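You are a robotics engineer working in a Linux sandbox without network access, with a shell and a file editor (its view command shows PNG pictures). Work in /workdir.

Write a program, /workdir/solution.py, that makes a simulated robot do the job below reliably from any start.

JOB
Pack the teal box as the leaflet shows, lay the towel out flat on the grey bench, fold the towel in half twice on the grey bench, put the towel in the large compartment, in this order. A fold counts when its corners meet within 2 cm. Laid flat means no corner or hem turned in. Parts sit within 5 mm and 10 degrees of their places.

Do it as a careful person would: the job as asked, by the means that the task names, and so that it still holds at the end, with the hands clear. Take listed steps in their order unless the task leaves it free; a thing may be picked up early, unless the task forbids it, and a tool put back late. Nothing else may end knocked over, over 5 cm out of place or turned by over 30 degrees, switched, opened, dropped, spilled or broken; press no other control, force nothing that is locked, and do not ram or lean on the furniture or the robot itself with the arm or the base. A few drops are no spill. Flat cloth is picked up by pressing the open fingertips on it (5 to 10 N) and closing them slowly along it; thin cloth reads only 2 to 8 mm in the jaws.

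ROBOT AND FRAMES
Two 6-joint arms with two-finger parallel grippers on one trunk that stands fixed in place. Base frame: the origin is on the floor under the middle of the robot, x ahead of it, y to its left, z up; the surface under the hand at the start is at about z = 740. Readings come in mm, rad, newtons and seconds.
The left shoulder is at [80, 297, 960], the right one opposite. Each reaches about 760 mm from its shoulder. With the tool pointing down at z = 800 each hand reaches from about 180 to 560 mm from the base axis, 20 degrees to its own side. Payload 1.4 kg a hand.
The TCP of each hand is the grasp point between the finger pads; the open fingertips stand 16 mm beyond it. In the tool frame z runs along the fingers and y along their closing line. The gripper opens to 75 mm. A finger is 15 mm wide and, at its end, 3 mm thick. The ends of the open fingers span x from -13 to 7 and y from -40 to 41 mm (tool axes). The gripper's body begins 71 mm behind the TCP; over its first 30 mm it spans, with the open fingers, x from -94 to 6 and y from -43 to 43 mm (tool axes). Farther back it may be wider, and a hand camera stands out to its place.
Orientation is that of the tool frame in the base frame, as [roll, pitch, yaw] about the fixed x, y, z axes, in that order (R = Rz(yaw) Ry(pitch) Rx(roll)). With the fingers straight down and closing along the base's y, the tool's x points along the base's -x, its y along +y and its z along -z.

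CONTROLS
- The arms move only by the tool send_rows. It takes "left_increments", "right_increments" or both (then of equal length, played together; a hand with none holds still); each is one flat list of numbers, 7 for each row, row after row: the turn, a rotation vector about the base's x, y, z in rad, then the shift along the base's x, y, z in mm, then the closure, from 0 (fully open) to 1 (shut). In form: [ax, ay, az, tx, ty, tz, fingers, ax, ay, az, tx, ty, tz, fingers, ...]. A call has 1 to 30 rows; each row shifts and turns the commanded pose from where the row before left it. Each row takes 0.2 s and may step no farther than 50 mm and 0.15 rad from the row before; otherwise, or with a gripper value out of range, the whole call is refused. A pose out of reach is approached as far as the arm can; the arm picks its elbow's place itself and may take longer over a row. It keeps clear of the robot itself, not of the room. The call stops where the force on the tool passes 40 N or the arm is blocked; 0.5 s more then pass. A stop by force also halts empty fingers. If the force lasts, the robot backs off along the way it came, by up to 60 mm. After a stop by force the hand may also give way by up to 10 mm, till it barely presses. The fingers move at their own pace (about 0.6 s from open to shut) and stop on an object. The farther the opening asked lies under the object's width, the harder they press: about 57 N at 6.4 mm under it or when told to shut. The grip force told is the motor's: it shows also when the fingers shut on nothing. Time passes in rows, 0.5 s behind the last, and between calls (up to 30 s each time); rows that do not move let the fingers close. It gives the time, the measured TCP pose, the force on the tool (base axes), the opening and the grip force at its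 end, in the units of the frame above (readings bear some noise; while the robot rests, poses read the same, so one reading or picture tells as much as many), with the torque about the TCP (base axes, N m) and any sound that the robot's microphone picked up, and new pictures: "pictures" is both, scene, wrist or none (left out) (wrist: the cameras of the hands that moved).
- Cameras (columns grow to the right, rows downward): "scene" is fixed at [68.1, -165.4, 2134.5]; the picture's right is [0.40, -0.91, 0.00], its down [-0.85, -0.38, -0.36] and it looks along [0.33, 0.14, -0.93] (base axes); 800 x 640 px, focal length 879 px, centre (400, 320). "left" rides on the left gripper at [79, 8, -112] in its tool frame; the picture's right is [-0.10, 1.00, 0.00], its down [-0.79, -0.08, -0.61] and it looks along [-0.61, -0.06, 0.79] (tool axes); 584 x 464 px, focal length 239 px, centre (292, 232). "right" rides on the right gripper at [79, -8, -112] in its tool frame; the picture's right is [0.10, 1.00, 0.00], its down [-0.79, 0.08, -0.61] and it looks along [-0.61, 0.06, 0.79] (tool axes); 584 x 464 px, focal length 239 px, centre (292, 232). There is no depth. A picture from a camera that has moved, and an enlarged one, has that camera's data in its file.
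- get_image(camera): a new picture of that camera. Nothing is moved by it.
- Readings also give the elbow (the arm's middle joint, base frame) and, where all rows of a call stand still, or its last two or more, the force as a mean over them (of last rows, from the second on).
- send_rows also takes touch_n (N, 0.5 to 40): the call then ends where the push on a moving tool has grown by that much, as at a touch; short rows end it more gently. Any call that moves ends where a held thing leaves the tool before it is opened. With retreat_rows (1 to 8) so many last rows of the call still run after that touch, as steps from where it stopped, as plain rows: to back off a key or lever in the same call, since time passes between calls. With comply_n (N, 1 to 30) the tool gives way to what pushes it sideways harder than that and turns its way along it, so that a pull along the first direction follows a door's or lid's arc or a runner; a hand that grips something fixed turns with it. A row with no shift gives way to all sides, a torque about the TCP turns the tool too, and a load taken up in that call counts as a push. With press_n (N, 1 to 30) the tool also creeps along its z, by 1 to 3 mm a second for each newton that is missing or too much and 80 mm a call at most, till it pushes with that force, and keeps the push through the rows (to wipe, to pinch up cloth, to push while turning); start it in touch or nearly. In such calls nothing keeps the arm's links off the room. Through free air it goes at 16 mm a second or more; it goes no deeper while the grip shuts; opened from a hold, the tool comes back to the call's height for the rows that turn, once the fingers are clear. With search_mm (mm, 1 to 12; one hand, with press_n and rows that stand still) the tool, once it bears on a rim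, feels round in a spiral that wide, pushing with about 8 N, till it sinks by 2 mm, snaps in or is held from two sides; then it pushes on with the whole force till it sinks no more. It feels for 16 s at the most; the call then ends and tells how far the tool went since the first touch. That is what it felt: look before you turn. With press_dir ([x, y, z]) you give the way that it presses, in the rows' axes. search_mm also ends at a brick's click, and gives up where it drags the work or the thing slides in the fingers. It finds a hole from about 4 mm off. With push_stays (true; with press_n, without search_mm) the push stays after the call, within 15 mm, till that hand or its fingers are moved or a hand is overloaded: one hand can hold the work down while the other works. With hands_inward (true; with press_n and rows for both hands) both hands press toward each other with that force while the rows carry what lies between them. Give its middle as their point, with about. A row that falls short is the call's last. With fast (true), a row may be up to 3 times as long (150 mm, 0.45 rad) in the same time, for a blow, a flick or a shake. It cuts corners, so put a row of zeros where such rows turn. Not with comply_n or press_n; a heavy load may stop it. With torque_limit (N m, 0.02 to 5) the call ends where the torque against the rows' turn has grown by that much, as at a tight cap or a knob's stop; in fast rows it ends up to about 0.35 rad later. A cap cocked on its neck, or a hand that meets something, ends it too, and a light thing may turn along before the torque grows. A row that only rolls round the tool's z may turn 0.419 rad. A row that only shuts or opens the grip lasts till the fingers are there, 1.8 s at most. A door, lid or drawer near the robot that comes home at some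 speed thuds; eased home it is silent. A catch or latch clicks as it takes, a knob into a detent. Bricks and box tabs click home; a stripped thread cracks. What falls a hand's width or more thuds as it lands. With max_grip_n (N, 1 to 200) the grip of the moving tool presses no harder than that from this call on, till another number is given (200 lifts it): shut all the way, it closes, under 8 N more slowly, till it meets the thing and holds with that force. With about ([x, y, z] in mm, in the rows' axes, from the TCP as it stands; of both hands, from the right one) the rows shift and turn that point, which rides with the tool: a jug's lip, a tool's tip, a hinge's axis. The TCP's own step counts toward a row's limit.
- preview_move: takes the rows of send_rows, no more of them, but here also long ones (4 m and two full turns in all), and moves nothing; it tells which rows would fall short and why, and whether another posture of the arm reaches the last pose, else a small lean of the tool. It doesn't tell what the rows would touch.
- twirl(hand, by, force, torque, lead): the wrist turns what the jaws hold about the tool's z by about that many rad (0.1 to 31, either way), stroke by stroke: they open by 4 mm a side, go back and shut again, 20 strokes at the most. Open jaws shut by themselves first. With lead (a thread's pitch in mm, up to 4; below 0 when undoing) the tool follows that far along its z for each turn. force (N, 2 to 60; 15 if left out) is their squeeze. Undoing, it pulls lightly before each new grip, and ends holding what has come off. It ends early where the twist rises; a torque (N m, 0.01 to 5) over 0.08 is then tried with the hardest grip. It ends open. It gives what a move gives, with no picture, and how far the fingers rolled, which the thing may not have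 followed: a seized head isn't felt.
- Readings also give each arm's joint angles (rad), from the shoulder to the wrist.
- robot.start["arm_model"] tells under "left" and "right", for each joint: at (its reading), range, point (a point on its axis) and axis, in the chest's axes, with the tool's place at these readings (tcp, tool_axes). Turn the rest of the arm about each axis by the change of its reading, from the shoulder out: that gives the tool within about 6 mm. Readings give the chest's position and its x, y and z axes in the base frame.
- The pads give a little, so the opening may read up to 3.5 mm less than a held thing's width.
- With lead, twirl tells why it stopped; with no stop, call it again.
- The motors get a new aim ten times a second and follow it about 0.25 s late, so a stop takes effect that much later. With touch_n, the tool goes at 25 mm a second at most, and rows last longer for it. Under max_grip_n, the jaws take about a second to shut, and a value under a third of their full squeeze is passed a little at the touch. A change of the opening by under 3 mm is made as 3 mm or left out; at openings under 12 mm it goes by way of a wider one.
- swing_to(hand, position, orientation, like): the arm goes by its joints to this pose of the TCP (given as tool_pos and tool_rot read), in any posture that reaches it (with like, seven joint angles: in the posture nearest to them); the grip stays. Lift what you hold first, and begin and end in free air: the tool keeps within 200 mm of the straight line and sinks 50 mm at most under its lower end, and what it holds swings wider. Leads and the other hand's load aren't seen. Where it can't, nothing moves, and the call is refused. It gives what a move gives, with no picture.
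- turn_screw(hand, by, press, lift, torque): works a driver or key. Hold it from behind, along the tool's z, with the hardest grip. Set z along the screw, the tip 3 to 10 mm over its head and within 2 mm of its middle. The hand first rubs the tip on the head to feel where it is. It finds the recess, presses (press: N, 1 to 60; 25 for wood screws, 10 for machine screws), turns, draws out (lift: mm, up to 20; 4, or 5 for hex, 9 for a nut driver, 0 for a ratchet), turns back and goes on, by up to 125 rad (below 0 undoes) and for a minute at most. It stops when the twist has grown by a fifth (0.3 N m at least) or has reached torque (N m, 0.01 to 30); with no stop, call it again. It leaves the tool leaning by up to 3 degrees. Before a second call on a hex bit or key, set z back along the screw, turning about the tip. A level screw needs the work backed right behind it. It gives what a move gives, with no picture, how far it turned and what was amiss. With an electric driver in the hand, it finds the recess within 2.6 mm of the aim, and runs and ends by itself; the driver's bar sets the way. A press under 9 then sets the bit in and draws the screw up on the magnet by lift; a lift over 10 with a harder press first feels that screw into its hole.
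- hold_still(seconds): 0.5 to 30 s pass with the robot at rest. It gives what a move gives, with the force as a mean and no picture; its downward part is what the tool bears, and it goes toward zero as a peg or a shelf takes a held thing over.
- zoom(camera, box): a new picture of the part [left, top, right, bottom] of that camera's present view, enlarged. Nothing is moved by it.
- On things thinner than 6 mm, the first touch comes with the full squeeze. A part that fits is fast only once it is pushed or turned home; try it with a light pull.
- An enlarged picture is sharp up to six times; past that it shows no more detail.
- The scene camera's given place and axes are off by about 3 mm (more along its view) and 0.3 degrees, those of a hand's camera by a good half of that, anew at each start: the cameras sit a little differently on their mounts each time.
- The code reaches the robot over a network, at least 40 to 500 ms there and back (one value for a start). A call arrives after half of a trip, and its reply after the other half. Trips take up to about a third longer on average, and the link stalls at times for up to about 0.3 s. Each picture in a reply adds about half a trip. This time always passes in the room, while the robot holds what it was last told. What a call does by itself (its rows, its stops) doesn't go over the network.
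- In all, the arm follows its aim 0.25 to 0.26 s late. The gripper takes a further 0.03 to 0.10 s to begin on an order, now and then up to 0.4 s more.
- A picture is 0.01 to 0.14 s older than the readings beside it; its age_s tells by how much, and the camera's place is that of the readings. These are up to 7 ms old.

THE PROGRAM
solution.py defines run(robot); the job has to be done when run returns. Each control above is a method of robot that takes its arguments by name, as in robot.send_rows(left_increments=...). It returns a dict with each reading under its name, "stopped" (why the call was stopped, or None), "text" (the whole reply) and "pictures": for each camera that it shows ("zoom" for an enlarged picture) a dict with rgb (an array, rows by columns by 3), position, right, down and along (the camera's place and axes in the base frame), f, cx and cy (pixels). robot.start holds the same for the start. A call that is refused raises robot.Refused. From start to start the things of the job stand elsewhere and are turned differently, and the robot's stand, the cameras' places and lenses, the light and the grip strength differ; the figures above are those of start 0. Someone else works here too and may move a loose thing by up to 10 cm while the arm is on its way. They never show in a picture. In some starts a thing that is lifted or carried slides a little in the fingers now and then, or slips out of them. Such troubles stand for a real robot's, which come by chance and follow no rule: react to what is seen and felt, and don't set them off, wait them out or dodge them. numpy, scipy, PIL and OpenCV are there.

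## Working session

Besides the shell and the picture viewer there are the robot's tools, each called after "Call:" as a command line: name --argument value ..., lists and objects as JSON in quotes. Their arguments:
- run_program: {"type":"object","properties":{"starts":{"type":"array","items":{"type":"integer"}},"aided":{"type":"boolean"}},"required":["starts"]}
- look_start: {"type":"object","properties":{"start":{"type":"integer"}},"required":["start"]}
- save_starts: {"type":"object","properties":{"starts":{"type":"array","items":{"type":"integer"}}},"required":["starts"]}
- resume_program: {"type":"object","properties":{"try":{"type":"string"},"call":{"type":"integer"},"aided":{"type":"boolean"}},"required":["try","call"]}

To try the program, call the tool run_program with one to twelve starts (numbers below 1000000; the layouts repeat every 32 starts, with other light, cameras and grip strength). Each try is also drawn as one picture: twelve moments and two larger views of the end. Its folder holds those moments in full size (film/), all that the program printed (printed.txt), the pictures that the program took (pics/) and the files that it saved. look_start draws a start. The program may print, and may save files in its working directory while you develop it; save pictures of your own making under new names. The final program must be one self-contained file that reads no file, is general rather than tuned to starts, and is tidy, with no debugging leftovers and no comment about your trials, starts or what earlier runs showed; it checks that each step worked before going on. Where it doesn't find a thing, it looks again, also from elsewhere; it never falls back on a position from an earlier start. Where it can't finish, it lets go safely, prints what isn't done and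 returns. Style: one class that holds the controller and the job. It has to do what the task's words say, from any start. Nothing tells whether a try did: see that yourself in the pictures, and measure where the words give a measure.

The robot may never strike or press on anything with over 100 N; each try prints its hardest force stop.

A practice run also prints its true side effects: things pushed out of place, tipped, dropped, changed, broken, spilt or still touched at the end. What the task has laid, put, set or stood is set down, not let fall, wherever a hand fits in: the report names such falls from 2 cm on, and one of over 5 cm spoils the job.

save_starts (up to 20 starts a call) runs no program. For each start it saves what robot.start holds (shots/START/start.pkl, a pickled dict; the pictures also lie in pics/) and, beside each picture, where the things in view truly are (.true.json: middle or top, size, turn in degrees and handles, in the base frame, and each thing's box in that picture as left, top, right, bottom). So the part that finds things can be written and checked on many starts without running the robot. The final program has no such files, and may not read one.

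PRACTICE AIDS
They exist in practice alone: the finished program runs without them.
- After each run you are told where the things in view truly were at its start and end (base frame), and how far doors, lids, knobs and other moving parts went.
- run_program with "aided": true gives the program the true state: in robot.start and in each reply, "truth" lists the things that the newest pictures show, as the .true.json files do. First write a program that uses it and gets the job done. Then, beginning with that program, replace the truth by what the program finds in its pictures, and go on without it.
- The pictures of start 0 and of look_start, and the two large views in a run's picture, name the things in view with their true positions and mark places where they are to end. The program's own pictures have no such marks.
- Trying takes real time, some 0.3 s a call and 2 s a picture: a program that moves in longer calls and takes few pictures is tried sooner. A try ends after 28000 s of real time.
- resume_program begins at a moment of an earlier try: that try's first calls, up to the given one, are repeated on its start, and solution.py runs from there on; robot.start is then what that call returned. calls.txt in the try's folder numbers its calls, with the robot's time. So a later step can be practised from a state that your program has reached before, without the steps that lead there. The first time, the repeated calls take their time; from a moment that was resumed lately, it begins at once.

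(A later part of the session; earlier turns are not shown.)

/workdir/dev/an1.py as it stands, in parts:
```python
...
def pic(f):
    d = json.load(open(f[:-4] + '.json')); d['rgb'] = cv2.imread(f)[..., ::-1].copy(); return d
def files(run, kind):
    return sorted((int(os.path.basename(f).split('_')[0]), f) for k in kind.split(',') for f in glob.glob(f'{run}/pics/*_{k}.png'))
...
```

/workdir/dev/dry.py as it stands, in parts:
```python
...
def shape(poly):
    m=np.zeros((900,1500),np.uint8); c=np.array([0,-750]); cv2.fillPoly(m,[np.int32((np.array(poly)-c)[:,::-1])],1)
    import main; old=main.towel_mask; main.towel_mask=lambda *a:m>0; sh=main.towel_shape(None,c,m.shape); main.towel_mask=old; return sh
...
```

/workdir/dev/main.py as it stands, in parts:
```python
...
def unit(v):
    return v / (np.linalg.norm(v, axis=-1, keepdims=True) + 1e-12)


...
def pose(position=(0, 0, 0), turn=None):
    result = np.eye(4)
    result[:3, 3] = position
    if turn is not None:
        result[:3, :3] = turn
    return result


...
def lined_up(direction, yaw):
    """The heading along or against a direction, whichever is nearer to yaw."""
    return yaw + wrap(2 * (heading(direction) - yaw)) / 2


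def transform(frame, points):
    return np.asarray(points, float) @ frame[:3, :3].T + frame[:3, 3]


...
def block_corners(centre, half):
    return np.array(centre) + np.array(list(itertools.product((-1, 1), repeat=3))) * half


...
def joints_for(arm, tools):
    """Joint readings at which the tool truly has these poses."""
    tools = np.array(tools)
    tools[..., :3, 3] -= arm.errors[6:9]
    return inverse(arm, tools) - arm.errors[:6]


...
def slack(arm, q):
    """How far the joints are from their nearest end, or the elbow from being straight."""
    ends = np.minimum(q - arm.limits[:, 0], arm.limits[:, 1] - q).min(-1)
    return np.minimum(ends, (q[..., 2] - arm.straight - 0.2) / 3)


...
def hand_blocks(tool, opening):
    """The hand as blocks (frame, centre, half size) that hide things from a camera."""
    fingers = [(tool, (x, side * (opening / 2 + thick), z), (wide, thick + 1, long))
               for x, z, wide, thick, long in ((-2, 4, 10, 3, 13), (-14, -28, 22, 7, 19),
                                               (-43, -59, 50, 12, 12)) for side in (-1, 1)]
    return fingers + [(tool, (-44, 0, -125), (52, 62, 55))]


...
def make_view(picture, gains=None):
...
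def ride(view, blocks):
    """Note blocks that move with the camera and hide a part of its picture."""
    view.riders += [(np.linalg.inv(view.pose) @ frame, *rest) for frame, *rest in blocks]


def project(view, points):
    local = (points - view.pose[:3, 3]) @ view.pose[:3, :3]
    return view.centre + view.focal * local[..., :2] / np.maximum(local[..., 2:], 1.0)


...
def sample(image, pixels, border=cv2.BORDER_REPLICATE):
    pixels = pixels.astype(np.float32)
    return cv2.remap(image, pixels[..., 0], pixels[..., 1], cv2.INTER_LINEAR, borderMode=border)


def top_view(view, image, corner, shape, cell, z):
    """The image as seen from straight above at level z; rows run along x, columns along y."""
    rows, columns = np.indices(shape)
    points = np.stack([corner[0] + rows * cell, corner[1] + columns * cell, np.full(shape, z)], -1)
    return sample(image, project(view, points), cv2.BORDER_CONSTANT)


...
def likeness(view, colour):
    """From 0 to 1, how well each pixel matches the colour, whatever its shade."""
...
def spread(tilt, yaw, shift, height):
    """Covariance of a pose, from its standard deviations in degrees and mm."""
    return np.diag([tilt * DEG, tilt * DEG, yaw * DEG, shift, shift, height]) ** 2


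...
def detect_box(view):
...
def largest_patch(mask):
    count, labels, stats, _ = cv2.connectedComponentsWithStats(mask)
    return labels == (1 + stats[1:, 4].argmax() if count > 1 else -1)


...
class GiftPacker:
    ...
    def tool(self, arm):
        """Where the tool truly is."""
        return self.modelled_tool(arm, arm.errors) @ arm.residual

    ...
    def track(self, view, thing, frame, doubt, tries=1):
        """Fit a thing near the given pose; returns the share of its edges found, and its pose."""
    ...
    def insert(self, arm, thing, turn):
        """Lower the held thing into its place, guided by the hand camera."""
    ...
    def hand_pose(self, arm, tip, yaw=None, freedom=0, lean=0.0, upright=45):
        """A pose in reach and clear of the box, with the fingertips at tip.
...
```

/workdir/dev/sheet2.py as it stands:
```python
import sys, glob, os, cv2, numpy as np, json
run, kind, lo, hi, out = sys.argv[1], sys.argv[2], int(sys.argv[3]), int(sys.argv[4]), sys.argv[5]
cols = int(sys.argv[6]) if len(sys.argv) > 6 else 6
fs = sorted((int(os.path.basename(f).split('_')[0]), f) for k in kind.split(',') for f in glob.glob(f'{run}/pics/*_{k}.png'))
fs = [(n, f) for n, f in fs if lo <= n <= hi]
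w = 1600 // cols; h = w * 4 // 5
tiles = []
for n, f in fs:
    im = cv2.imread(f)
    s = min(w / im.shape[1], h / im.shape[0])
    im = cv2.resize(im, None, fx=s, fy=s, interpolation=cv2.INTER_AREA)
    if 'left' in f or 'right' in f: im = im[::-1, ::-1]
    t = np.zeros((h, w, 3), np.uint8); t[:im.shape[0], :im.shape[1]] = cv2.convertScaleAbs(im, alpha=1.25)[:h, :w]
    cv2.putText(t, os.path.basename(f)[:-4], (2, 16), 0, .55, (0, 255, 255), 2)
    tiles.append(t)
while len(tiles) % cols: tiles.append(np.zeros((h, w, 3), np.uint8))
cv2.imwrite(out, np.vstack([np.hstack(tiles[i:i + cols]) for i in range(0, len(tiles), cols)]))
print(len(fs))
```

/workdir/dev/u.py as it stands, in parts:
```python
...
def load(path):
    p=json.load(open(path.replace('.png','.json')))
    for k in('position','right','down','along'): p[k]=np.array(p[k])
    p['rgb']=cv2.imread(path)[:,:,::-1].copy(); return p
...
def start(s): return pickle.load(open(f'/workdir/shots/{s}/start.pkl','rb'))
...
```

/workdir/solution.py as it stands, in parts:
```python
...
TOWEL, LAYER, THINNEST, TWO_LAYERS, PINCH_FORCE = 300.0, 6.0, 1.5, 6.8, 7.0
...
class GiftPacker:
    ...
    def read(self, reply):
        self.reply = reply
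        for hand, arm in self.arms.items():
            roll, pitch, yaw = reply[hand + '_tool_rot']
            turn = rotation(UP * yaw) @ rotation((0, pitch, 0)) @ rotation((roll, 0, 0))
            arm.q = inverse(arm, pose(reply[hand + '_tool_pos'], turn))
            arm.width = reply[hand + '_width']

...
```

View /tmp/b.png

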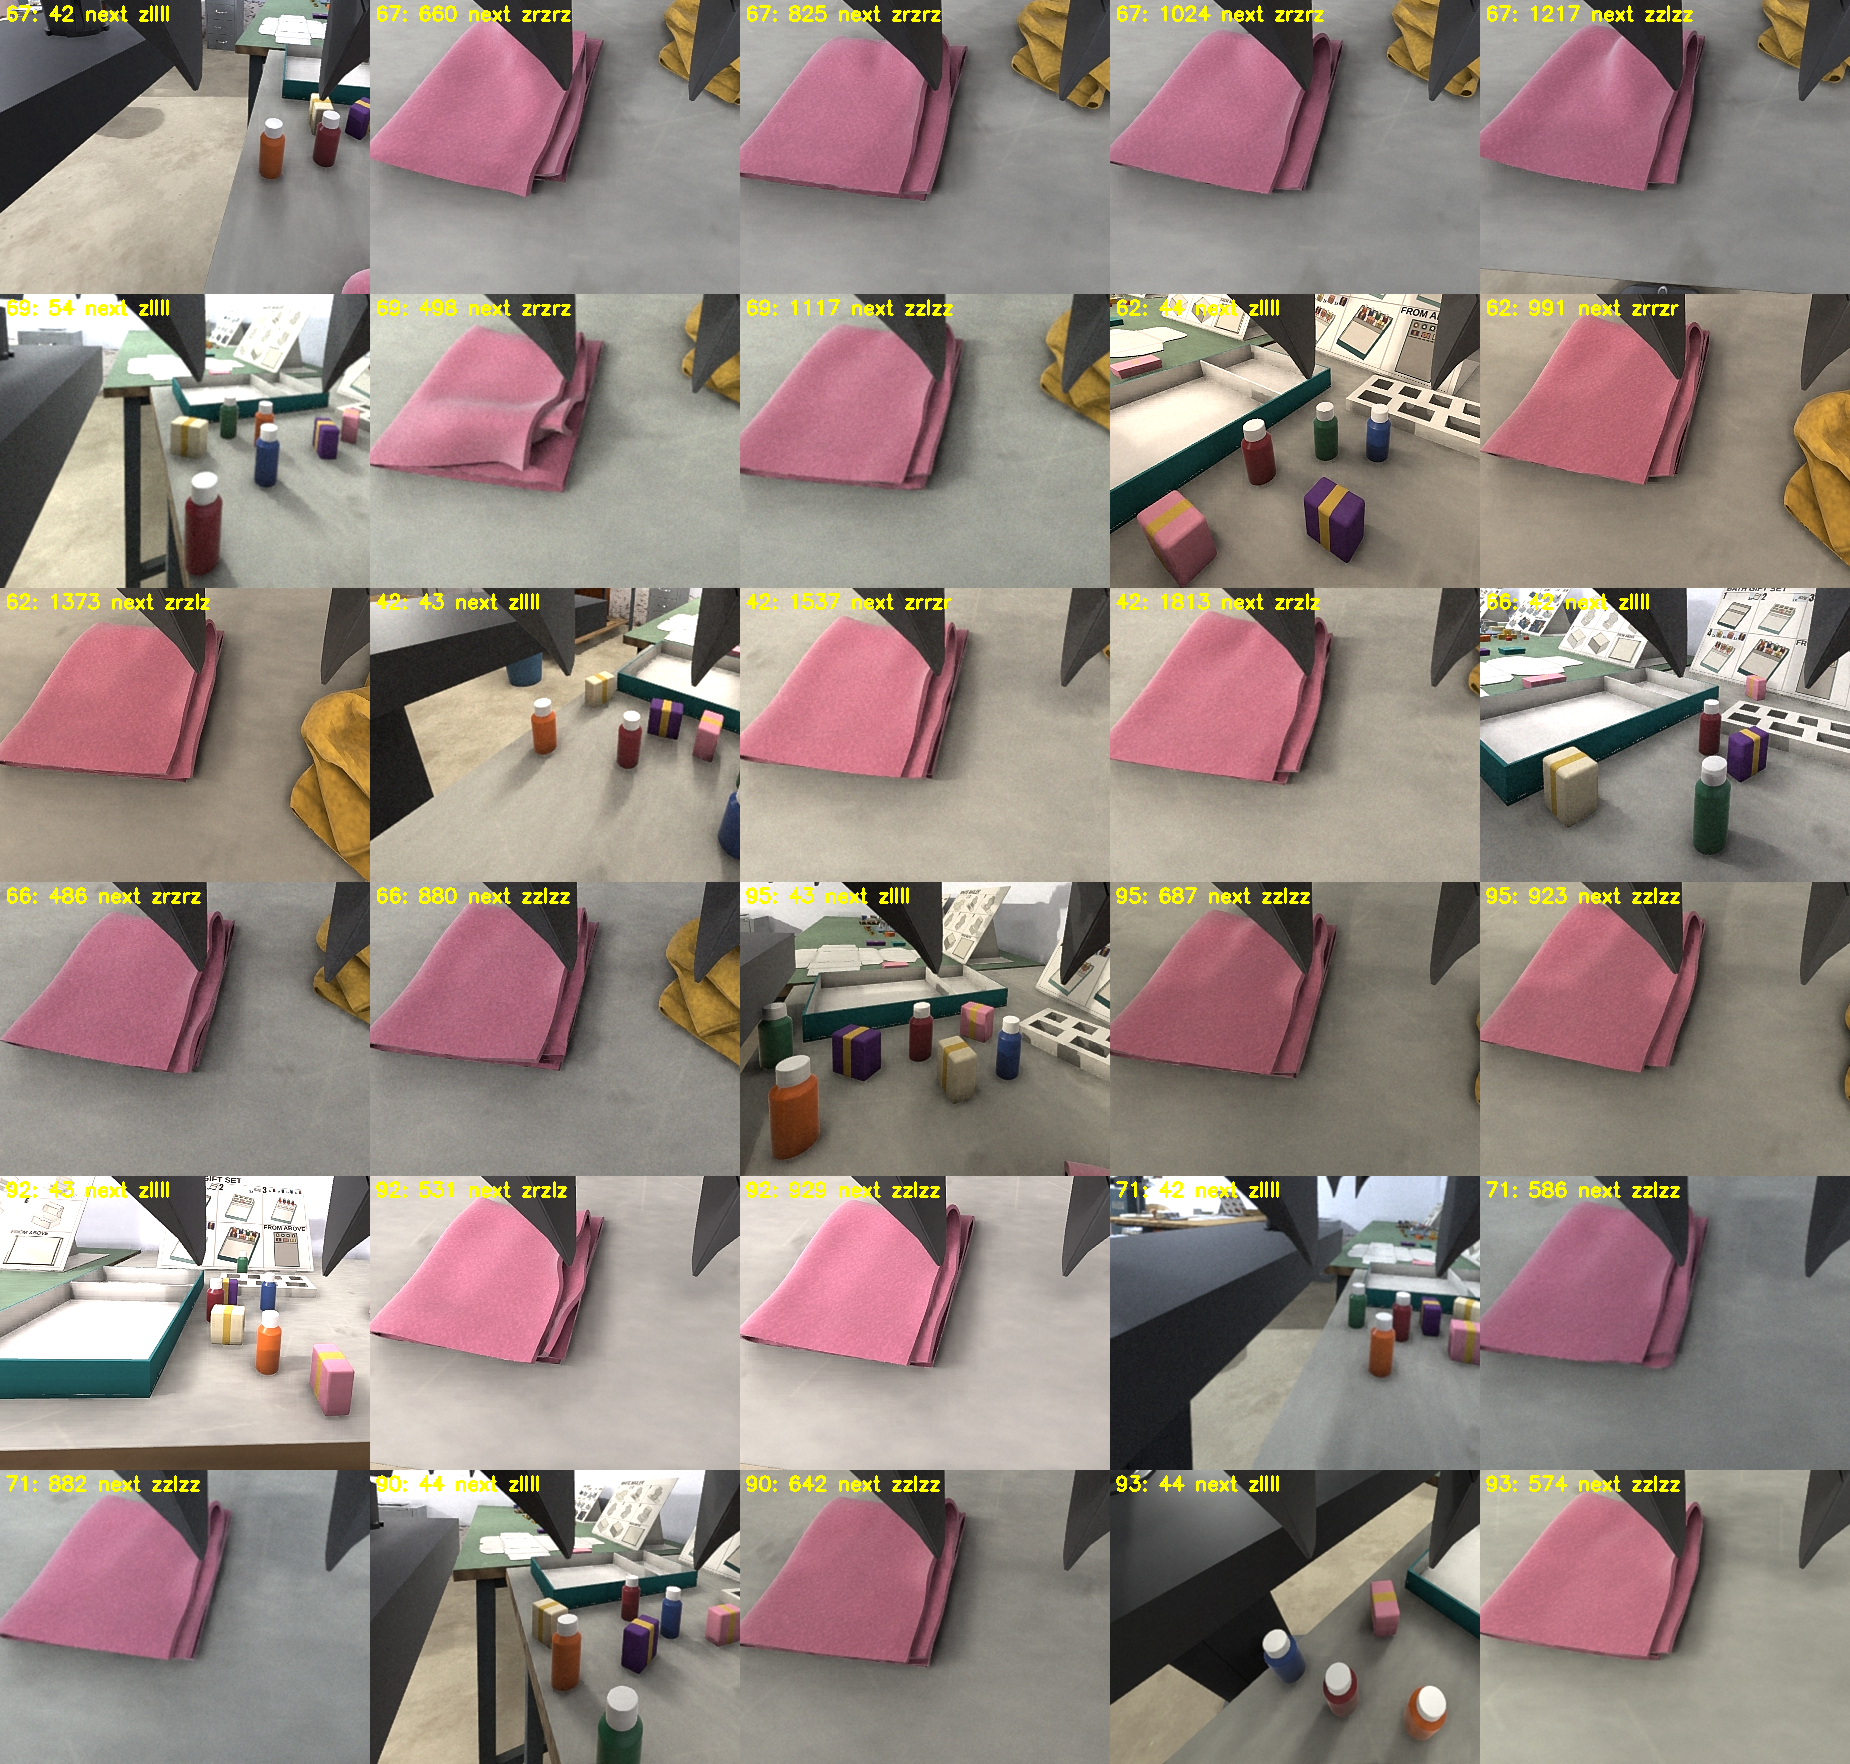

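View /tmp/a.png

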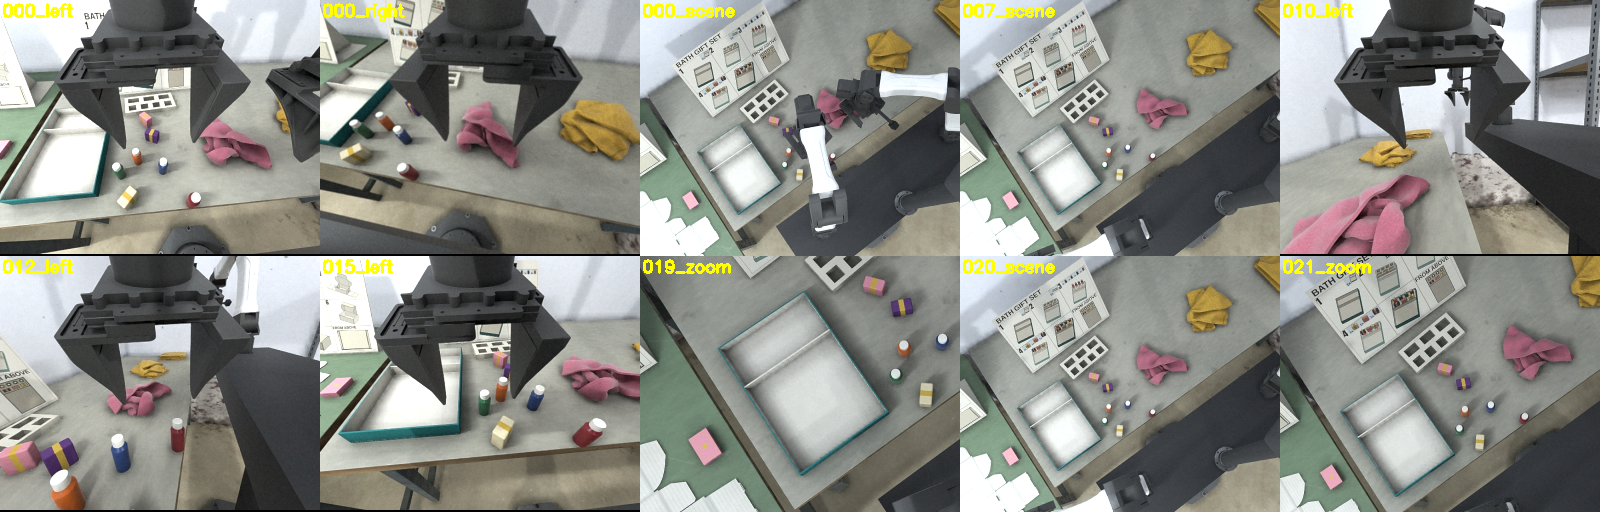

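```bash
cd /workdir; for d in $(ls -d runs/0[3-6]*_start* | awk -F_ '!s[$1]++'); do echo "$d $(grep -h -m1 'np.mean(corners, 0)' $d/solution.py $d/*.py 2>/dev/null | head -1 | cut -c1-110)"; done | uniq -f1 | tail; ls runs/065_start33; python3 - <<'EOF'
import glob, re, numpy as np, ast
for f in sorted(glob.glob('/workdir/runs/0[56]*/log.txt')):
    L = open(f).read().split('\n'); last = None; shape = None; out = []
    for l in L:
        if ' SHAPE ' in l: shape = l
        if ' TOWEL ' in l:
            try: last = np.array(ast.literal_eval(l[l.index('[['):l.index(']]') + 2]))
            except Exception: pass
        m = re.search(r' STEP (\d) ', l)
        if m and last is not None:
            k = int(m.group(1))
            if k == 1:
                left = last[np.argsort(-last[:, 1])[:2]]; right = last[np.argsort(last[:, 1])[:2]]
                d = lambda p: (p[p[:, 2].argmax()] - p[p[:, 2].argmin()])[:2].tolist()
                out.append(f"F1 up-low L{d(left)} R{d(right)} {shape.split('SHAPE')[1][5:18]}")
            if k == 2:
                o = np.argsort(-last[:, 2]); out.append(f"-> F2 {(last[o][1:, :2] - last[o][0, :2]).tolist()}")
    if out: print(f[14:-8], ' '.join(out))
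EOF
```

```text
runs/030_start0 
runs/066_start42         middle, along = np.mean(corners, 0) - (0, 2), unit(corners[0] - corners[1])
calls.txt
film
film.png
log.txt
ly_1486l.pkl
ly_1486r.pkl
ly_1528r.pkl
ly_1585l.pkl
ov
pics
printed.txt
solution.py
st_1048.pkl
st_1083.pkl
st_1127.pkl
st_1167.pkl
st_1214.pkl
st_1260.pkl
st_1313.pkl
st_1375.pkl
st_1431.pkl
st_1494.pkl
st_1534.pkl
st_1579.pkl
st_569.pkl
st_613.pkl
st_659.pkl
st_702.pkl
st_744.pkl
st_794.pkl
st_836.pkl
st_875.pkl
st_922.pkl
st_972.pkl
050_start0 F1 up-low L[-4, -11] R[-4, 12]  [148. 298.]  -> F2 [[0, -12], [-2, 3], [2, -3]]
051_start12 F1 up-low L[-13, -5] R[-5, 8]  [150. 300.]  -> F2 [[-5, -14], [-18, 5], [-13, 3]]
051_start14 F1 up-low L[-7, -7] R[2, -1]  [147. 300.]  -> F2 [[-8, -17], [-12, -13], [-14, -11]]
051_start15 F1 up-low L[-5, -1] R[6, 9]  [146. 300.]  -> F2 [[-4, -19], [-8, 4], [-3, 0]]
051_start17 F1 up-low L[-5, -11] R[1, -1]  [149. 300.]  -> F2 [[-1, 12], [-4, 4], [-4, 7]]
051_start18 F1 up-low L[-2, -9] R[-11, 4]  [148. 299.]  -> F2 [[6, -14], [-3, -2], [8, -6]]
051_start19 F1 up-low L[0, -5] R[-3, 1]  [148. 300.]  -> F2 [[4, -15], [-4, 6], [-2, 6]]
051_start20 F1 up-low L[-2, -19] R[0, 6]  [146. 298.]  -> F2 [[2, -16], [3, -10], [5, -9]]
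051_start22 F1 up-low L[7, -3] R[-6, 6]  [149. 300.]  -> F2 [[-5, 3], [9, -12], [1, -2]]
051_start23 F1 up-low L[-4, -5] R[-8, 3]  [147. 297.]  -> F2 [[-1, -14], [-6, 7], [1, 5]]
051_start24 F1 up-low L[3, -5] R[1, 3]  [148. 298.]  -> F2 [[-9, 15], [0, 5], [-1, 4]]
052_start0 F1 up-low L[16, -24] R[5, 2]  [149. 297.] 
053_start0 F1 up-low L[-3, -18] R[-3, 8]  [147. 298.] 
054_start0 F1 up-low L[-3, -29] R[4, -2]  [147. 306.] 
056_start0 F1 up-low L[-4, -11] R[-4, 12]  [148. 298.] 
057_start0 F1 up-low L[-1, -18] R[-3, 7]  [149. 300.] 
058_start0 F1 up-low L[0, -10] R[-5, 16]  [148. 298.] 
059_start0 F1 up-low L[-5, -25] R[5, 1]  [148. 303.] 
060_start0 F1 up-low L[0, -13] R[-4, 15]  [148. 299.] 
061_start0 F1 up-low L[-4, -17] R[-2, 9]  [148. 298.] 
062_start0 F1 up-low L[-6, -16] R[-5, 12]  [147. 299.] 
063_start0 F1 up-low L[-7, -5] R[-11, 2]  [152. 296.] 
064_start0 F1 up-low L[-1, -21] R[0, 7]  [149. 298.] 
065_start33 F1 up-low L[-2, -15] R[2, 0]  [148. 303.]  -> F2 [[-4, 15], [-1, 4], [-2, 5]]
065_start41 F1 up-low L[0, -7] R[1, 5]  [149. 299.]  -> F2 [[5, -18], [12, -10], [11, -13]]
065_start53 F1 up-low L[7, -7] R[9, 5]  [152. 298.]  -> F2 [[10, -12], [7, -4], [-2, -6]]
065_start56 F1 up-low L[0, -11] R[5, -2]  [148. 301.]  -> F2 [[-2, -14], [1, -10], [-4, -7]]
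065_start62 F1 up-low L[-4, -5] R[3, 2]  [148. 302.] 
```

```bash
cd /workdir; python3 - <<'EOF'
import glob, os
L = open('/workdir/runs/066_start80/calls.txt').read().split('\n')
pics = sorted((int(os.path.basename(f).split('_')[0]), os.path.basename(f)) for f in glob.glob('/workdir/runs/066_start80/pics/*.png') if '000_' not in f[-16:] or '1000' in f or '2000' in f or '3000' in f)
pics = [p for p in pics if p[0] > 0]
k = 0
for l in L:
    if 'zoom' in l or 'get_image' in l:
        l += ' ' + pics[k][1]; k += 1
    if 0 < k <= len(pics) and 456 <= pics[k - 1][0] <= 479: print(l)
EOF
cat > dev/an8.py <<'EOF'
import sys; sys.path.insert(0, 'dev')
from an1 import *
import pickle, types
st = pickle.load(open('shots/10/start.pkl', 'rb'))
g = S.GiftPacker(types.SimpleNamespace(start=st)); g.obstacles = np.zeros(S.MAP_SHAPE) + 740
for near in (215, 265, 315):
  for hand in ('right',):
    arm = g.arms[hand]
    for dx in (30, 60, 90, 130):
      out = []
      for h in (190, 220, 250, 280, 340):
        try: tool = g.hand_pose(arm, (near + dx, -90, 740 + h), 0, 20, upright=10)
        except S.Setback: out.append('--'); continue
        view = S.Record(pose=tool @ arm.mount, focal=239., centre=np.array([292, 232.]), riders=[])
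        S.ride(view, S.hand_blocks(tool, 50))
        m = np.ones((464, 584), np.float32)
        for frame, centre, half in view.riders:
            cv2.fillConvexPoly(m, cv2.convexHull(np.int32(S.project(view, S.transform(view.pose @ frame, S.block_corners(centre, half))))), 0)
        t = S.top_view(view, m, np.array([near - 10, -300.]), (38, 45), 10., 743)
        out.append(f'h{h} tilt{np.degrees(np.arccos(-tool[2, 2])):.0f} all{t.mean():.2f} right{t[:, :18].mean():.2f} nearR{t[:15, :18].mean():.2f}')
      print(near, dx, ' | '.join(out))
EOF
python3 dev/an8.py
```

```text
408 757.0 s zoom 456_zoom.png
409 763.9 s send_rows
410 764.1 s get_image 458_left.png
411 764.4 s get_image 459_right.png
412 767.1 s send_rows
413 768.2 s send_rows
414 769.4 s send_rows
415 771.9 s send_rows
416 774.2 s send_rows
417 776.5 s send_rows
418 778.8 s send_rows
419 786.1 s send_rows
420 790.6 s send_rows
421 791.5 s swing_to
422 792.5 s swing_to
423 798.1 s send_rows
424 804.0 s send_rows
425 805.9 s send_rows
426 808.0 s send_rows
427 813.2 s send_rows
428 814.1 s swing_to
429 815.0 s swing_to
430 815.2 s zoom 479_zoom.png
215 30 h190 tilt0 all0.72 right0.67 nearR0.99 | h220 tilt0 all0.75 right0.71 nearR1.00 | h250 tilt5 all0.84 right0.87 nearR1.00 | h280 tilt15 all0.92 right0.91 nearR0.83 | h340 tilt25 all0.84 right0.68 nearR0.20
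215 60 h190 tilt0 all0.77 right0.73 nearR1.00 | h220 tilt0 all0.80 right0.77 nearR1.00 | h250 tilt5 all0.86 right0.88 nearR0.93 | h280 tilt15 all0.90 right0.84 nearR0.63 | h340 tilt25 all0.77 right0.60 nearR0.07
215 90 h190 tilt0 all0.82 right0.79 nearR0.98 | h220 tilt0 all0.85 right0.83 nearR0.99 | h250 tilt10 all0.87 right0.83 nearR0.74 | h280 tilt15 all0.86 right0.77 nearR0.43 | h340 tilt25 all0.70 right0.53 nearR0.01
215 130 h190 tilt0 all0.81 right0.76 nearR0.72 | h220 tilt5 all0.81 right0.77 nearR0.61 | h250 tilt10 all0.81 right0.73 nearR0.34 | h280 tilt15 all0.77 right0.67 nearR0.16 | h340 tilt25 all0.59 right0.42 nearR0.00
265 30 h190 tilt0 all0.72 right0.67 nearR0.99 | h220 tilt0 all0.75 right0.71 nearR1.00 | h250 tilt10 all0.87 right0.85 nearR1.00 | h280 tilt15 all0.92 right0.91 nearR0.83 | h340 tilt25 all0.84 right0.68 nearR0.20
265 60 h190 tilt0 all0.77 right0.73 nearR1.00 | h220 tilt5 all0.84 right0.82 nearR1.00 | h250 tilt10 all0.90 right0.87 nearR0.94 | h280 tilt15 all0.90 right0.84 nearR0.63 | h340 tilt25 all0.77 right0.60 nearR0.07
265 90 h190 tilt0 all0.82 right0.79 nearR0.98 | h220 tilt5 all0.86 right0.82 nearR0.88 | h250 tilt10 all0.86 right0.82 nearR0.61 | h280 tilt15 all0.86 right0.77 nearR0.43 | h340 tilt25 all0.70 right0.53 nearR0.01
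265 130 h190 tilt5 all0.79 right0.74 nearR0.61 | h220 tilt10 all0.79 right0.75 nearR0.49 | h250 tilt15 all0.77 right0.73 nearR0.33 | h280 tilt20 all0.70 right0.66 nearR0.15 | h340 tilt25 all0.59 right0.42 nearR0.00
315 30 h190 tilt0 all0.72 right0.67 nearR0.99 | h220 tilt5 all0.80 right0.77 nearR1.00 | h250 tilt10 all0.88 right0.90 nearR0.96 | h280 tilt15 all0.92 right0.91 nearR0.83 | h340 tilt25 all0.84 right0.68 nearR0.20
315 60 h190 tilt0 all0.77 right0.73 nearR1.00 | h220 tilt5 all0.84 right0.82 nearR1.00 | h250 tilt10 all0.88 right0.87 nearR0.81 | h280 tilt15 all0.88 right0.80 nearR0.49 | h340 tilt25 all0.77 right0.60 nearR0.07
315 90 h190 tilt5 all0.84 right0.79 nearR0.87 | h220 tilt10 all0.86 right0.81 nearR0.76 | h250 tilt15 all0.85 right0.82 nearR0.60 | h280 tilt20 all0.80 right0.77 nearR0.41 | h340 tilt30 all0.61 right0.51 nearR0.00
315 130 h190 tilt10 all0.78 right0.73 nearR0.50 | h220 tilt15 all0.77 right0.73 nearR0.36 | h250 tilt15 all0.77 right0.68 nearR0.20 | h280 tilt20 all0.71 right0.61 nearR0.04 | h340 tilt30 all0.50 right0.33 nearR0.00
```

```bash
cd /workdir; cat > dev/an9.py <<'EOF'
import sys; sys.path.insert(0, 'dev')
from an1 import *
import pickle, types
st = pickle.load(open('shots/10/start.pkl', 'rb'))
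g = S.GiftPacker(types.SimpleNamespace(start=st)); g.obstacles = np.zeros(S.MAP_SHAPE) + 740
for near, lane in ((215, 0), (265, 0), (315, 0), (315, -80)):
    for back in (0, 35):
        hem, apex = near + 285 - back, np.array([near + 85 - back, lane]); out = []
        for sg in (1, -1):
            end = np.array([hem, lane + sg * 200.]); inward = S.unit(np.array([1., -sg]))
            ends = sorted([end, apex], key=lambda p: -p[1])
            for hand, p in zip(S.HANDS, ends):
                arm = g.arms[hand]
                try:
                    t = g.hand_pose(arm, (*p, 743), S.lined_up(inward, 0), 20); q = S.joints_for(arm, t)
                    out.append(f"{hand[0]} tilt{np.degrees(np.arccos(-t[2, 2])):.0f} room{np.degrees(S.slack(arm, q)):.0f} roll{np.degrees(q[5]):.0f}")
                except S.Setback: out.append(hand[0] + ' --')
        print(near, lane, back, out)
seen = set(); out = []
for run in sorted(glob.glob('runs/06[56]_start*') + glob.glob('runs/051_start*'), reverse=True):
    s = int(run.split('start')[1]); fs = files(run, 'scene')
    st = pickle.load(open(f'shots/{s % 32}/start.pkl', 'rb')); st['pictures']['scene'] = pic(fs[0][1])
    g = S.GiftPacker(types.SimpleNamespace(start=st))
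    v = S.make_view(pic(fs[1][1])); sc, fr = S.detect_box(v)
    sh, g.box.pose = g.track(v, g.box, fr, S.spread(0.01, 5, 4, 0.01), 3)
    z = S.make_view(pic(files(run, 'zoom')[0][1]), v.gains)
    out.append(f"{s}: score {sc:.2f} {sh:.2f} zoom {g.track(z, g.box, g.box.pose, S.spread(0.01, 1, 6, 6), 4)[0]:.2f}")
print(' | '.join(out))
EOF
timeout 100 python3 dev/an9.py; for s in 92 93 95 66 71 90; do echo "== $s"; uniq -c runs/066_start$s/printed.txt | cut -c1-110; done; python3 dev/sheet2.py runs/066_start67 left,right,zoom 400 449 /tmp/a.png 6
```

```text
215 0 0 ['l tilt0 room12 roll-29', 'r tilt5 room25 roll78', 'l tilt5 room25 roll78', 'r tilt0 room12 roll-29']
215 0 35 ['l tilt0 room18 roll-28', 'r tilt5 room28 roll81', 'l tilt5 room28 roll81', 'r tilt0 room18 roll-28']
265 0 0 ['l tilt15 room14 roll-33', 'r tilt0 room21 roll75', 'l tilt0 room21 roll75', 'r tilt15 room14 roll-33']
265 0 35 ['l tilt5 room13 roll-31', 'r tilt0 room24 roll78', 'l tilt0 room24 roll78', 'r tilt5 room13 roll-31']
315 0 0 ['l tilt25 room13 roll-24', 'r tilt0 room16 roll71', 'l tilt0 room16 roll71', 'r tilt25 room13 roll-24']
315 0 35 ['l tilt15 room11 roll-33', 'r tilt0 room20 roll74', 'l tilt0 room20 roll74', 'r tilt15 room11 roll-33']
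315 -80 0 ['l tilt30 room12 roll-26', 'r tilt0 room23 roll72', 'l tilt10 room11 roll95', 'r tilt25 room13 roll-33']
315 -80 35 ['l tilt20 room11 roll-25', 'r tilt0 room26 roll74', 'l tilt0 room12 roll81', 'r tilt15 room12 roll-42']
95: score 0.38 0.84 zoom 0.99 | 93: score 0.33 0.90 zoom 0.96 | 92: score 0.30 0.97 zoom 0.97 | 90: score 0.14 0.92 zoom 1.00 | 80: score 0.16 0.98 zoom 0.96 | 72: score 0.18 0.41 zoom 0.37 | 71: score 0.37 0.98 zoom 0.99 | 69: score 0.10 0.91 zoom 1.00 | 67: score 0.33 0.78 zoom 1.00 | 66: score 0.15 0.84 zoom 1.00 | 62: score 0.38 0.94 zoom 0.89 | 42: score 0.41 0.78 zoom 0.67 | 62: score 0.38 0.94 zoom 0.89 | 56: score 0.25 0.80 zoom 0.99 | 53: score 0.14 0.87 zoom 0.99 | 42: score 0.41 0.78 zoom 0.67 | 41: score 0.28 0.79 zoom 1.00 | 33: score 0.12 0.91 zoom 1.00 | 24: score 0.32 1.00 zoom 0.99 | 23: score 0.39 0.99 zoom 1.00 | 22: score 0.37 0.78 zoom 1.00 | 20: score 0.39 0.95 zoom 0.99 | 19: score 0.33 1.00 zoom 1.00 | 18: score 0.14 0.89 zoom 0.97 | 17: score 0.13 1.00 zoom 0.93 | 15: score 0.33 0.89 zoom 0.99 | 14: score 0.42 0.93 zoom 0.93 | 12: score 0.36 0.92 zoom 1.00
== 92
      4 no hand reaches the green
      1 the box is not where it was
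      1 the fingers did not catch the towel
      1 the corners of the second fold do not meet
      1 the fingers did not catch the towel
      1 Done: the box is packed and the folded towel lies in it.
== 93
      1 the fingers did not catch the towel
      1 Done: the box is packed and the folded towel lies in it.
== 95
      4 the fingers caught two layers
      1 Done: the box is packed and the folded towel lies in it.
== 66
      1 the corners of the second fold do not meet
      1 the arm does not reach that far
      1 the fingers caught two layers
      1 Done: the box is packed and the folded towel lies in it.
== 71
      1 the pink is not where it was
      1 the fingers caught two layers
      1 Done: the box is packed and the folded towel lies in it.
== 90
      1 Done: the box is packed and the folded towel lies in it.
9
```

View /tmp/a.png

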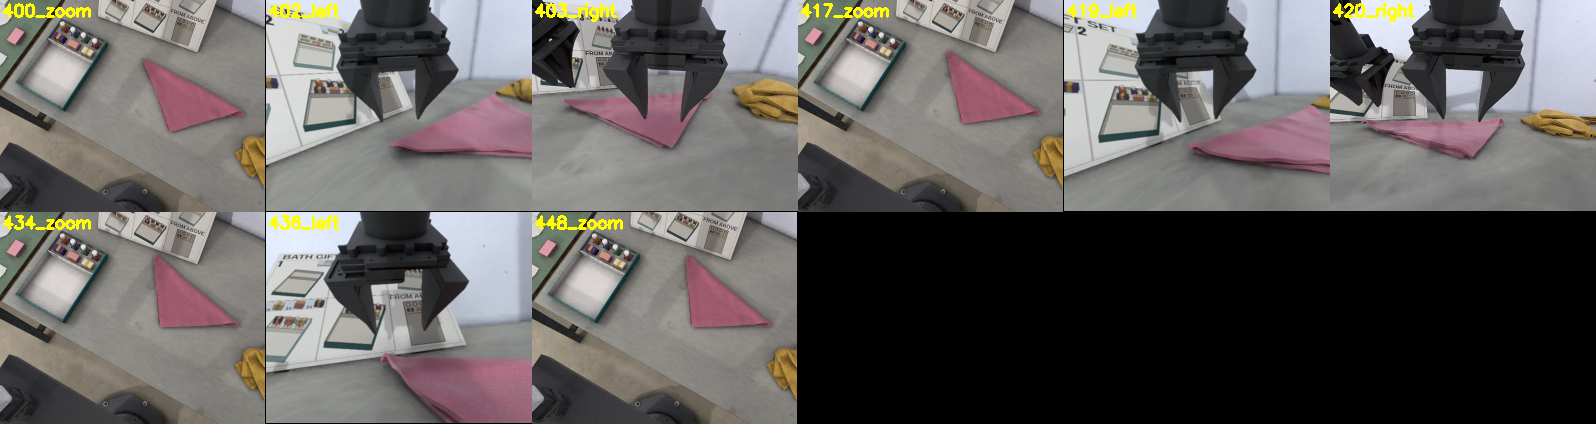

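```bash
cd /workdir; cat > dev/an10.py <<'EOF'
import sys; sys.path.insert(0, 'dev')
from an1 import *
import pickle
def both(view, corner, axes, level, slope, reach):
    cells = np.moveaxis(np.indices((90, 125)), 0, -1) - 25
    pixels = S.project(view, np.dstack([corner + cells @ axes, np.full(cells.shape[:2], level)]))
    cloth = S.sample(S.likeness(view, 'towel'), pixels) > 0.4
    shade = cv2.GaussianBlur(np.log(S.sample(view.image.mean(2), pixels) + 4), (0, 0), 0.9)
    even = np.uint8(cloth & (np.hypot(*np.gradient(shade)) < 0.033))
    top = cells[S.largest_patch(cv2.morphologyEx(even, cv2.MORPH_OPEN, np.ones((5, 5))))]
    tip = top[top.sum(1) < top.sum(1).min() + 10].min(0) - (3, 5)
    old = np.linalg.norm(np.maximum(tip - cells[cloth & (cells < tip + 16).all(2)], 0), axis=1).max()
    beyond = tip - cells[cloth & (cells < tip + reach).all(2)]
    pts = np.array([beyond[(beyond @ way).argmax()] for way in ((1, slope), (1, 1), (slope, 1))] + [(0, 0)])
    return round(old, 1), round(np.linalg.norm(pts[:, None] - pts, axis=2).max(), 1), pts[:3].tolist()
for f in sorted(glob.glob('runs/0[56]*/ly_*.pkl')):
    d = pickle.load(open(f, 'rb'))
    if len(d) < 7 or d[5] is None: continue
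    view, corner, a0, a1, folds, T, level = d; T = np.array(T)
    if folds == 0:
        T = T[np.argsort(np.linalg.norm(T[:, :2] - corner, axis=1))[:2]]
    sp = np.linalg.norm(T[:, None, :2] - T[:, :2], axis=2).max()
    print(folds, f[5:], 'true', round(sp, 1), *both(view, corner, np.array([a0, a1]), level, 0.3, 18))
for s, sp in ((42, 24), (62, 22), (66, 18), (93, 16), (90, 16), (95, 15), (69, 15), (92, 14), (71, 14)):
    run = f'runs/066_start{s}'
    v = S.make_view(pic(files(run, 'left')[-1][1]), S.make_view(pic(f'{run}/pics/000_left.png')).gains)
    c0 = np.round(v.pose[:2, 3]) - (100, 150)
    m = S.largest_patch(np.uint8(S.top_view(v, S.likeness(v, 'towel'), c0, (260, 350), 1.0, 764) > 0.4))
    p = np.argwhere(m) + c0; c = p[p.sum(1).argmin()]
    q = p[np.linalg.norm(p - c, axis=1) < 90]
    best = min(np.radians(np.arange(-12, 13)), key=lambda a: np.ptp(q @ (np.cos(a), np.sin(a))) * 0 - np.percentile((q - c) @ (np.cos(a), np.sin(a)), 3) - np.percentile((q - c) @ (-np.sin(a), np.cos(a)), 3))
    axes = np.array([(np.cos(best), np.sin(best)), (-np.sin(best), np.cos(best))])
    c = (p @ axes.T)[np.linalg.norm(p - c, axis=1) < 50].min(0) @ axes
    print(s, 'true', sp, round(np.degrees(best)), *both(v, c, axes, 764., 0.3, 18))
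EOF
python3 dev/an10.py
```

```text
0 064_start0/ly_880l.pkl true 21.0 19.0 18.0 [[-1, 18], [-1, 18], [-1, 18]]
0 064_start0/ly_880r.pkl true 7.0 5.0 5.4 [[1, 4], [1, 4], [-2, 5]]
1 064_start0/ly_920r.pkl true 26.0 35.5 35.5 [[8, 34], [8, 34], [6, 35]]
0 065_start33/ly_1486l.pkl true 15.1 11.0 10.2 [[-1, 8], [-2, 10], [-2, 10]]
0 065_start33/ly_1486r.pkl true 2.0 0.0 3.6 [[-2, -3], [-3, -1], [-3, -1]]
1 065_start33/ly_1528r.pkl true 15.5 15.0 14.9 [[-2, 12], [-2, 12], [-5, 14]]
3 065_start33/ly_1585l.pkl true 13.2 13.0 13.0 [[6, 11], [6, 11], [5, 12]]
0 065_start41/ly_1258l.pkl true 7.0 7.0 7.1 [[0, 6], [0, 6], [-1, 7]]
0 065_start41/ly_1258r.pkl true 5.1 7.3 7.3 [[4, 5], [4, 5], [2, 7]]
1 065_start41/ly_1302r.pkl true 18.7 17.0 18.4 [[-5, 13], [-6, 16], [-7, 17]]
3 065_start41/ly_1361l.pkl true 24.8 20.0 26.0 [[-1, -4], [-9, 18], [-11, 20]]
0 065_start53/ly_798l.pkl true 9.9 7.8 7.8 [[6, 5], [6, 5], [6, 5]]
0 065_start53/ly_798r.pkl true 10.3 9.1 9.1 [[9, 1], [9, 1], [7, 2]]
1 065_start53/ly_841r.pkl true 15.6 12.0 9.5 [[4, 7], [3, 9], [3, 9]]
3 065_start53/ly_897l.pkl true 18.0 11.4 11.4 [[9, 7], [9, 7], [8, 8]]
0 065_start56/ly_1095l.pkl true 11.0 8.0 8.1 [[0, 7], [0, 7], [-1, 8]]
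0 065_start56/ly_1095r.pkl true 5.4 4.0 5.0 [[4, -3], [4, -3], [1, -2]]
1 065_start56/ly_1142r.pkl true 14.1 15.0 14.0 [[4, 11], [4, 11], [0, 14]]
3 065_start56/ly_1205l.pkl true 15.3 15.0 15.8 [[0, 11], [0, 11], [-5, 15]]
0 065_start62/ly_12372l.pkl true 6.4 4.0 9.4 [[-1, -4], [-4, 3], [-6, 4]]
0 065_start62/ly_12372r.pkl true 3.6 3.0 2.0 [[2, 0], [2, 0], [1, 1]]
1 065_start62/ly_12433r.pkl true 21.5 20.0 21.2 [[-4, 19], [-4, 19], [-7, 20]]
42 true 24 1 13.0 22.8 [[8, 4], [8, 4], [-13, 13]]
62 true 22 -8 21.0 21.8 [[-4, 18], [-5, 20], [-6, 21]]
66 true 18 -2 15.0 14.0 [[1, 13], [1, 13], [0, 14]]
93 true 16 -1 11.0 15.0 [[7, 2], [3, 7], [-5, 11]]
90 true 16 0 13.0 11.2 [[5, 10], [5, 10], [5, 10]]
95 true 15 -2 13.0 13.0 [[-1, 7], [-5, 12], [-5, 12]]
69 true 15 -10 11.2 11.2 [[8, 6], [7, 8], [5, 10]]
92 true 14 -12 17.0 16.0 [[1, 16], [1, 16], [1, 16]]
71 true 14 0 16.0 15.0 [[1, 13], [1, 13], [-1, 15]]
```

```bash
cd /workdir; nproc; python3 - <<'EOF'
import glob, os, time
for b in ('066', '051'):
    rows = []
    for r in glob.glob(f'/workdir/runs/{b}_start*'):
        L = open(r + '/calls.txt').read().strip().split('\n')
        ts = [os.path.getmtime(f) for f in glob.glob(r + '/pics/*.png')]
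        rows.append((r[-7:], float(L[-1].split()[1]), len(L), len(ts), time.strftime('%H:%M', time.gmtime(min(ts))), time.strftime('%H:%M', time.gmtime(max(ts))), time.strftime('%H:%M', time.gmtime(os.path.getmtime(r + '/calls.txt')))))
    for x in rows: print(b, *x)
    print(sum(x[1] for x in rows))
EOF
```

```text
2
066 start90 1504.2 609 147 00:00 00:00 00:00
066 start66 1838.8 841 184 00:00 00:00 00:00
066 start71 1950.4 843 189 00:00 00:00 00:00
066 start93 1200.2 545 138 00:00 00:00 00:00
066 start80 4816.0 2193 486 00:00 00:00 00:00
066 start67 4830.7 1787 337 00:00 00:00 00:00
066 start42 4621.6 1771 388 00:00 00:00 00:00
066 start62 3584.9 1331 284 00:00 00:00 00:00
066 start92 2092.2 887 198 00:00 00:00 00:00
066 start69 2911.4 1072 229 00:00 00:00 00:00
066 start72 4821.6 2017 417 00:00 00:00 00:00
066 start95 2372.9 881 195 00:00 00:00 00:00
36544.9
051 start20 1238.6 560 141 00:00 00:00 00:00
051 start12 1148.5 563 136 00:00 00:00 00:00
051 start24 3680.3 1462 268 00:00 00:00 00:00
051 start19 1066.0 515 134 00:00 00:00 00:00
051 start18 1352.8 645 142 00:00 00:00 00:00
051 start23 1364.4 587 145 00:00 00:00 00:00
051 start22 1370.2 630 145 00:00 00:00 00:00
051 start15 3102.5 1250 251 00:00 00:00 00:00
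051 start14 1411.6 673 161 00:00 00:00 00:00
051 start17 2566.2 953 203 00:00 00:00 00:00
18301.1
```

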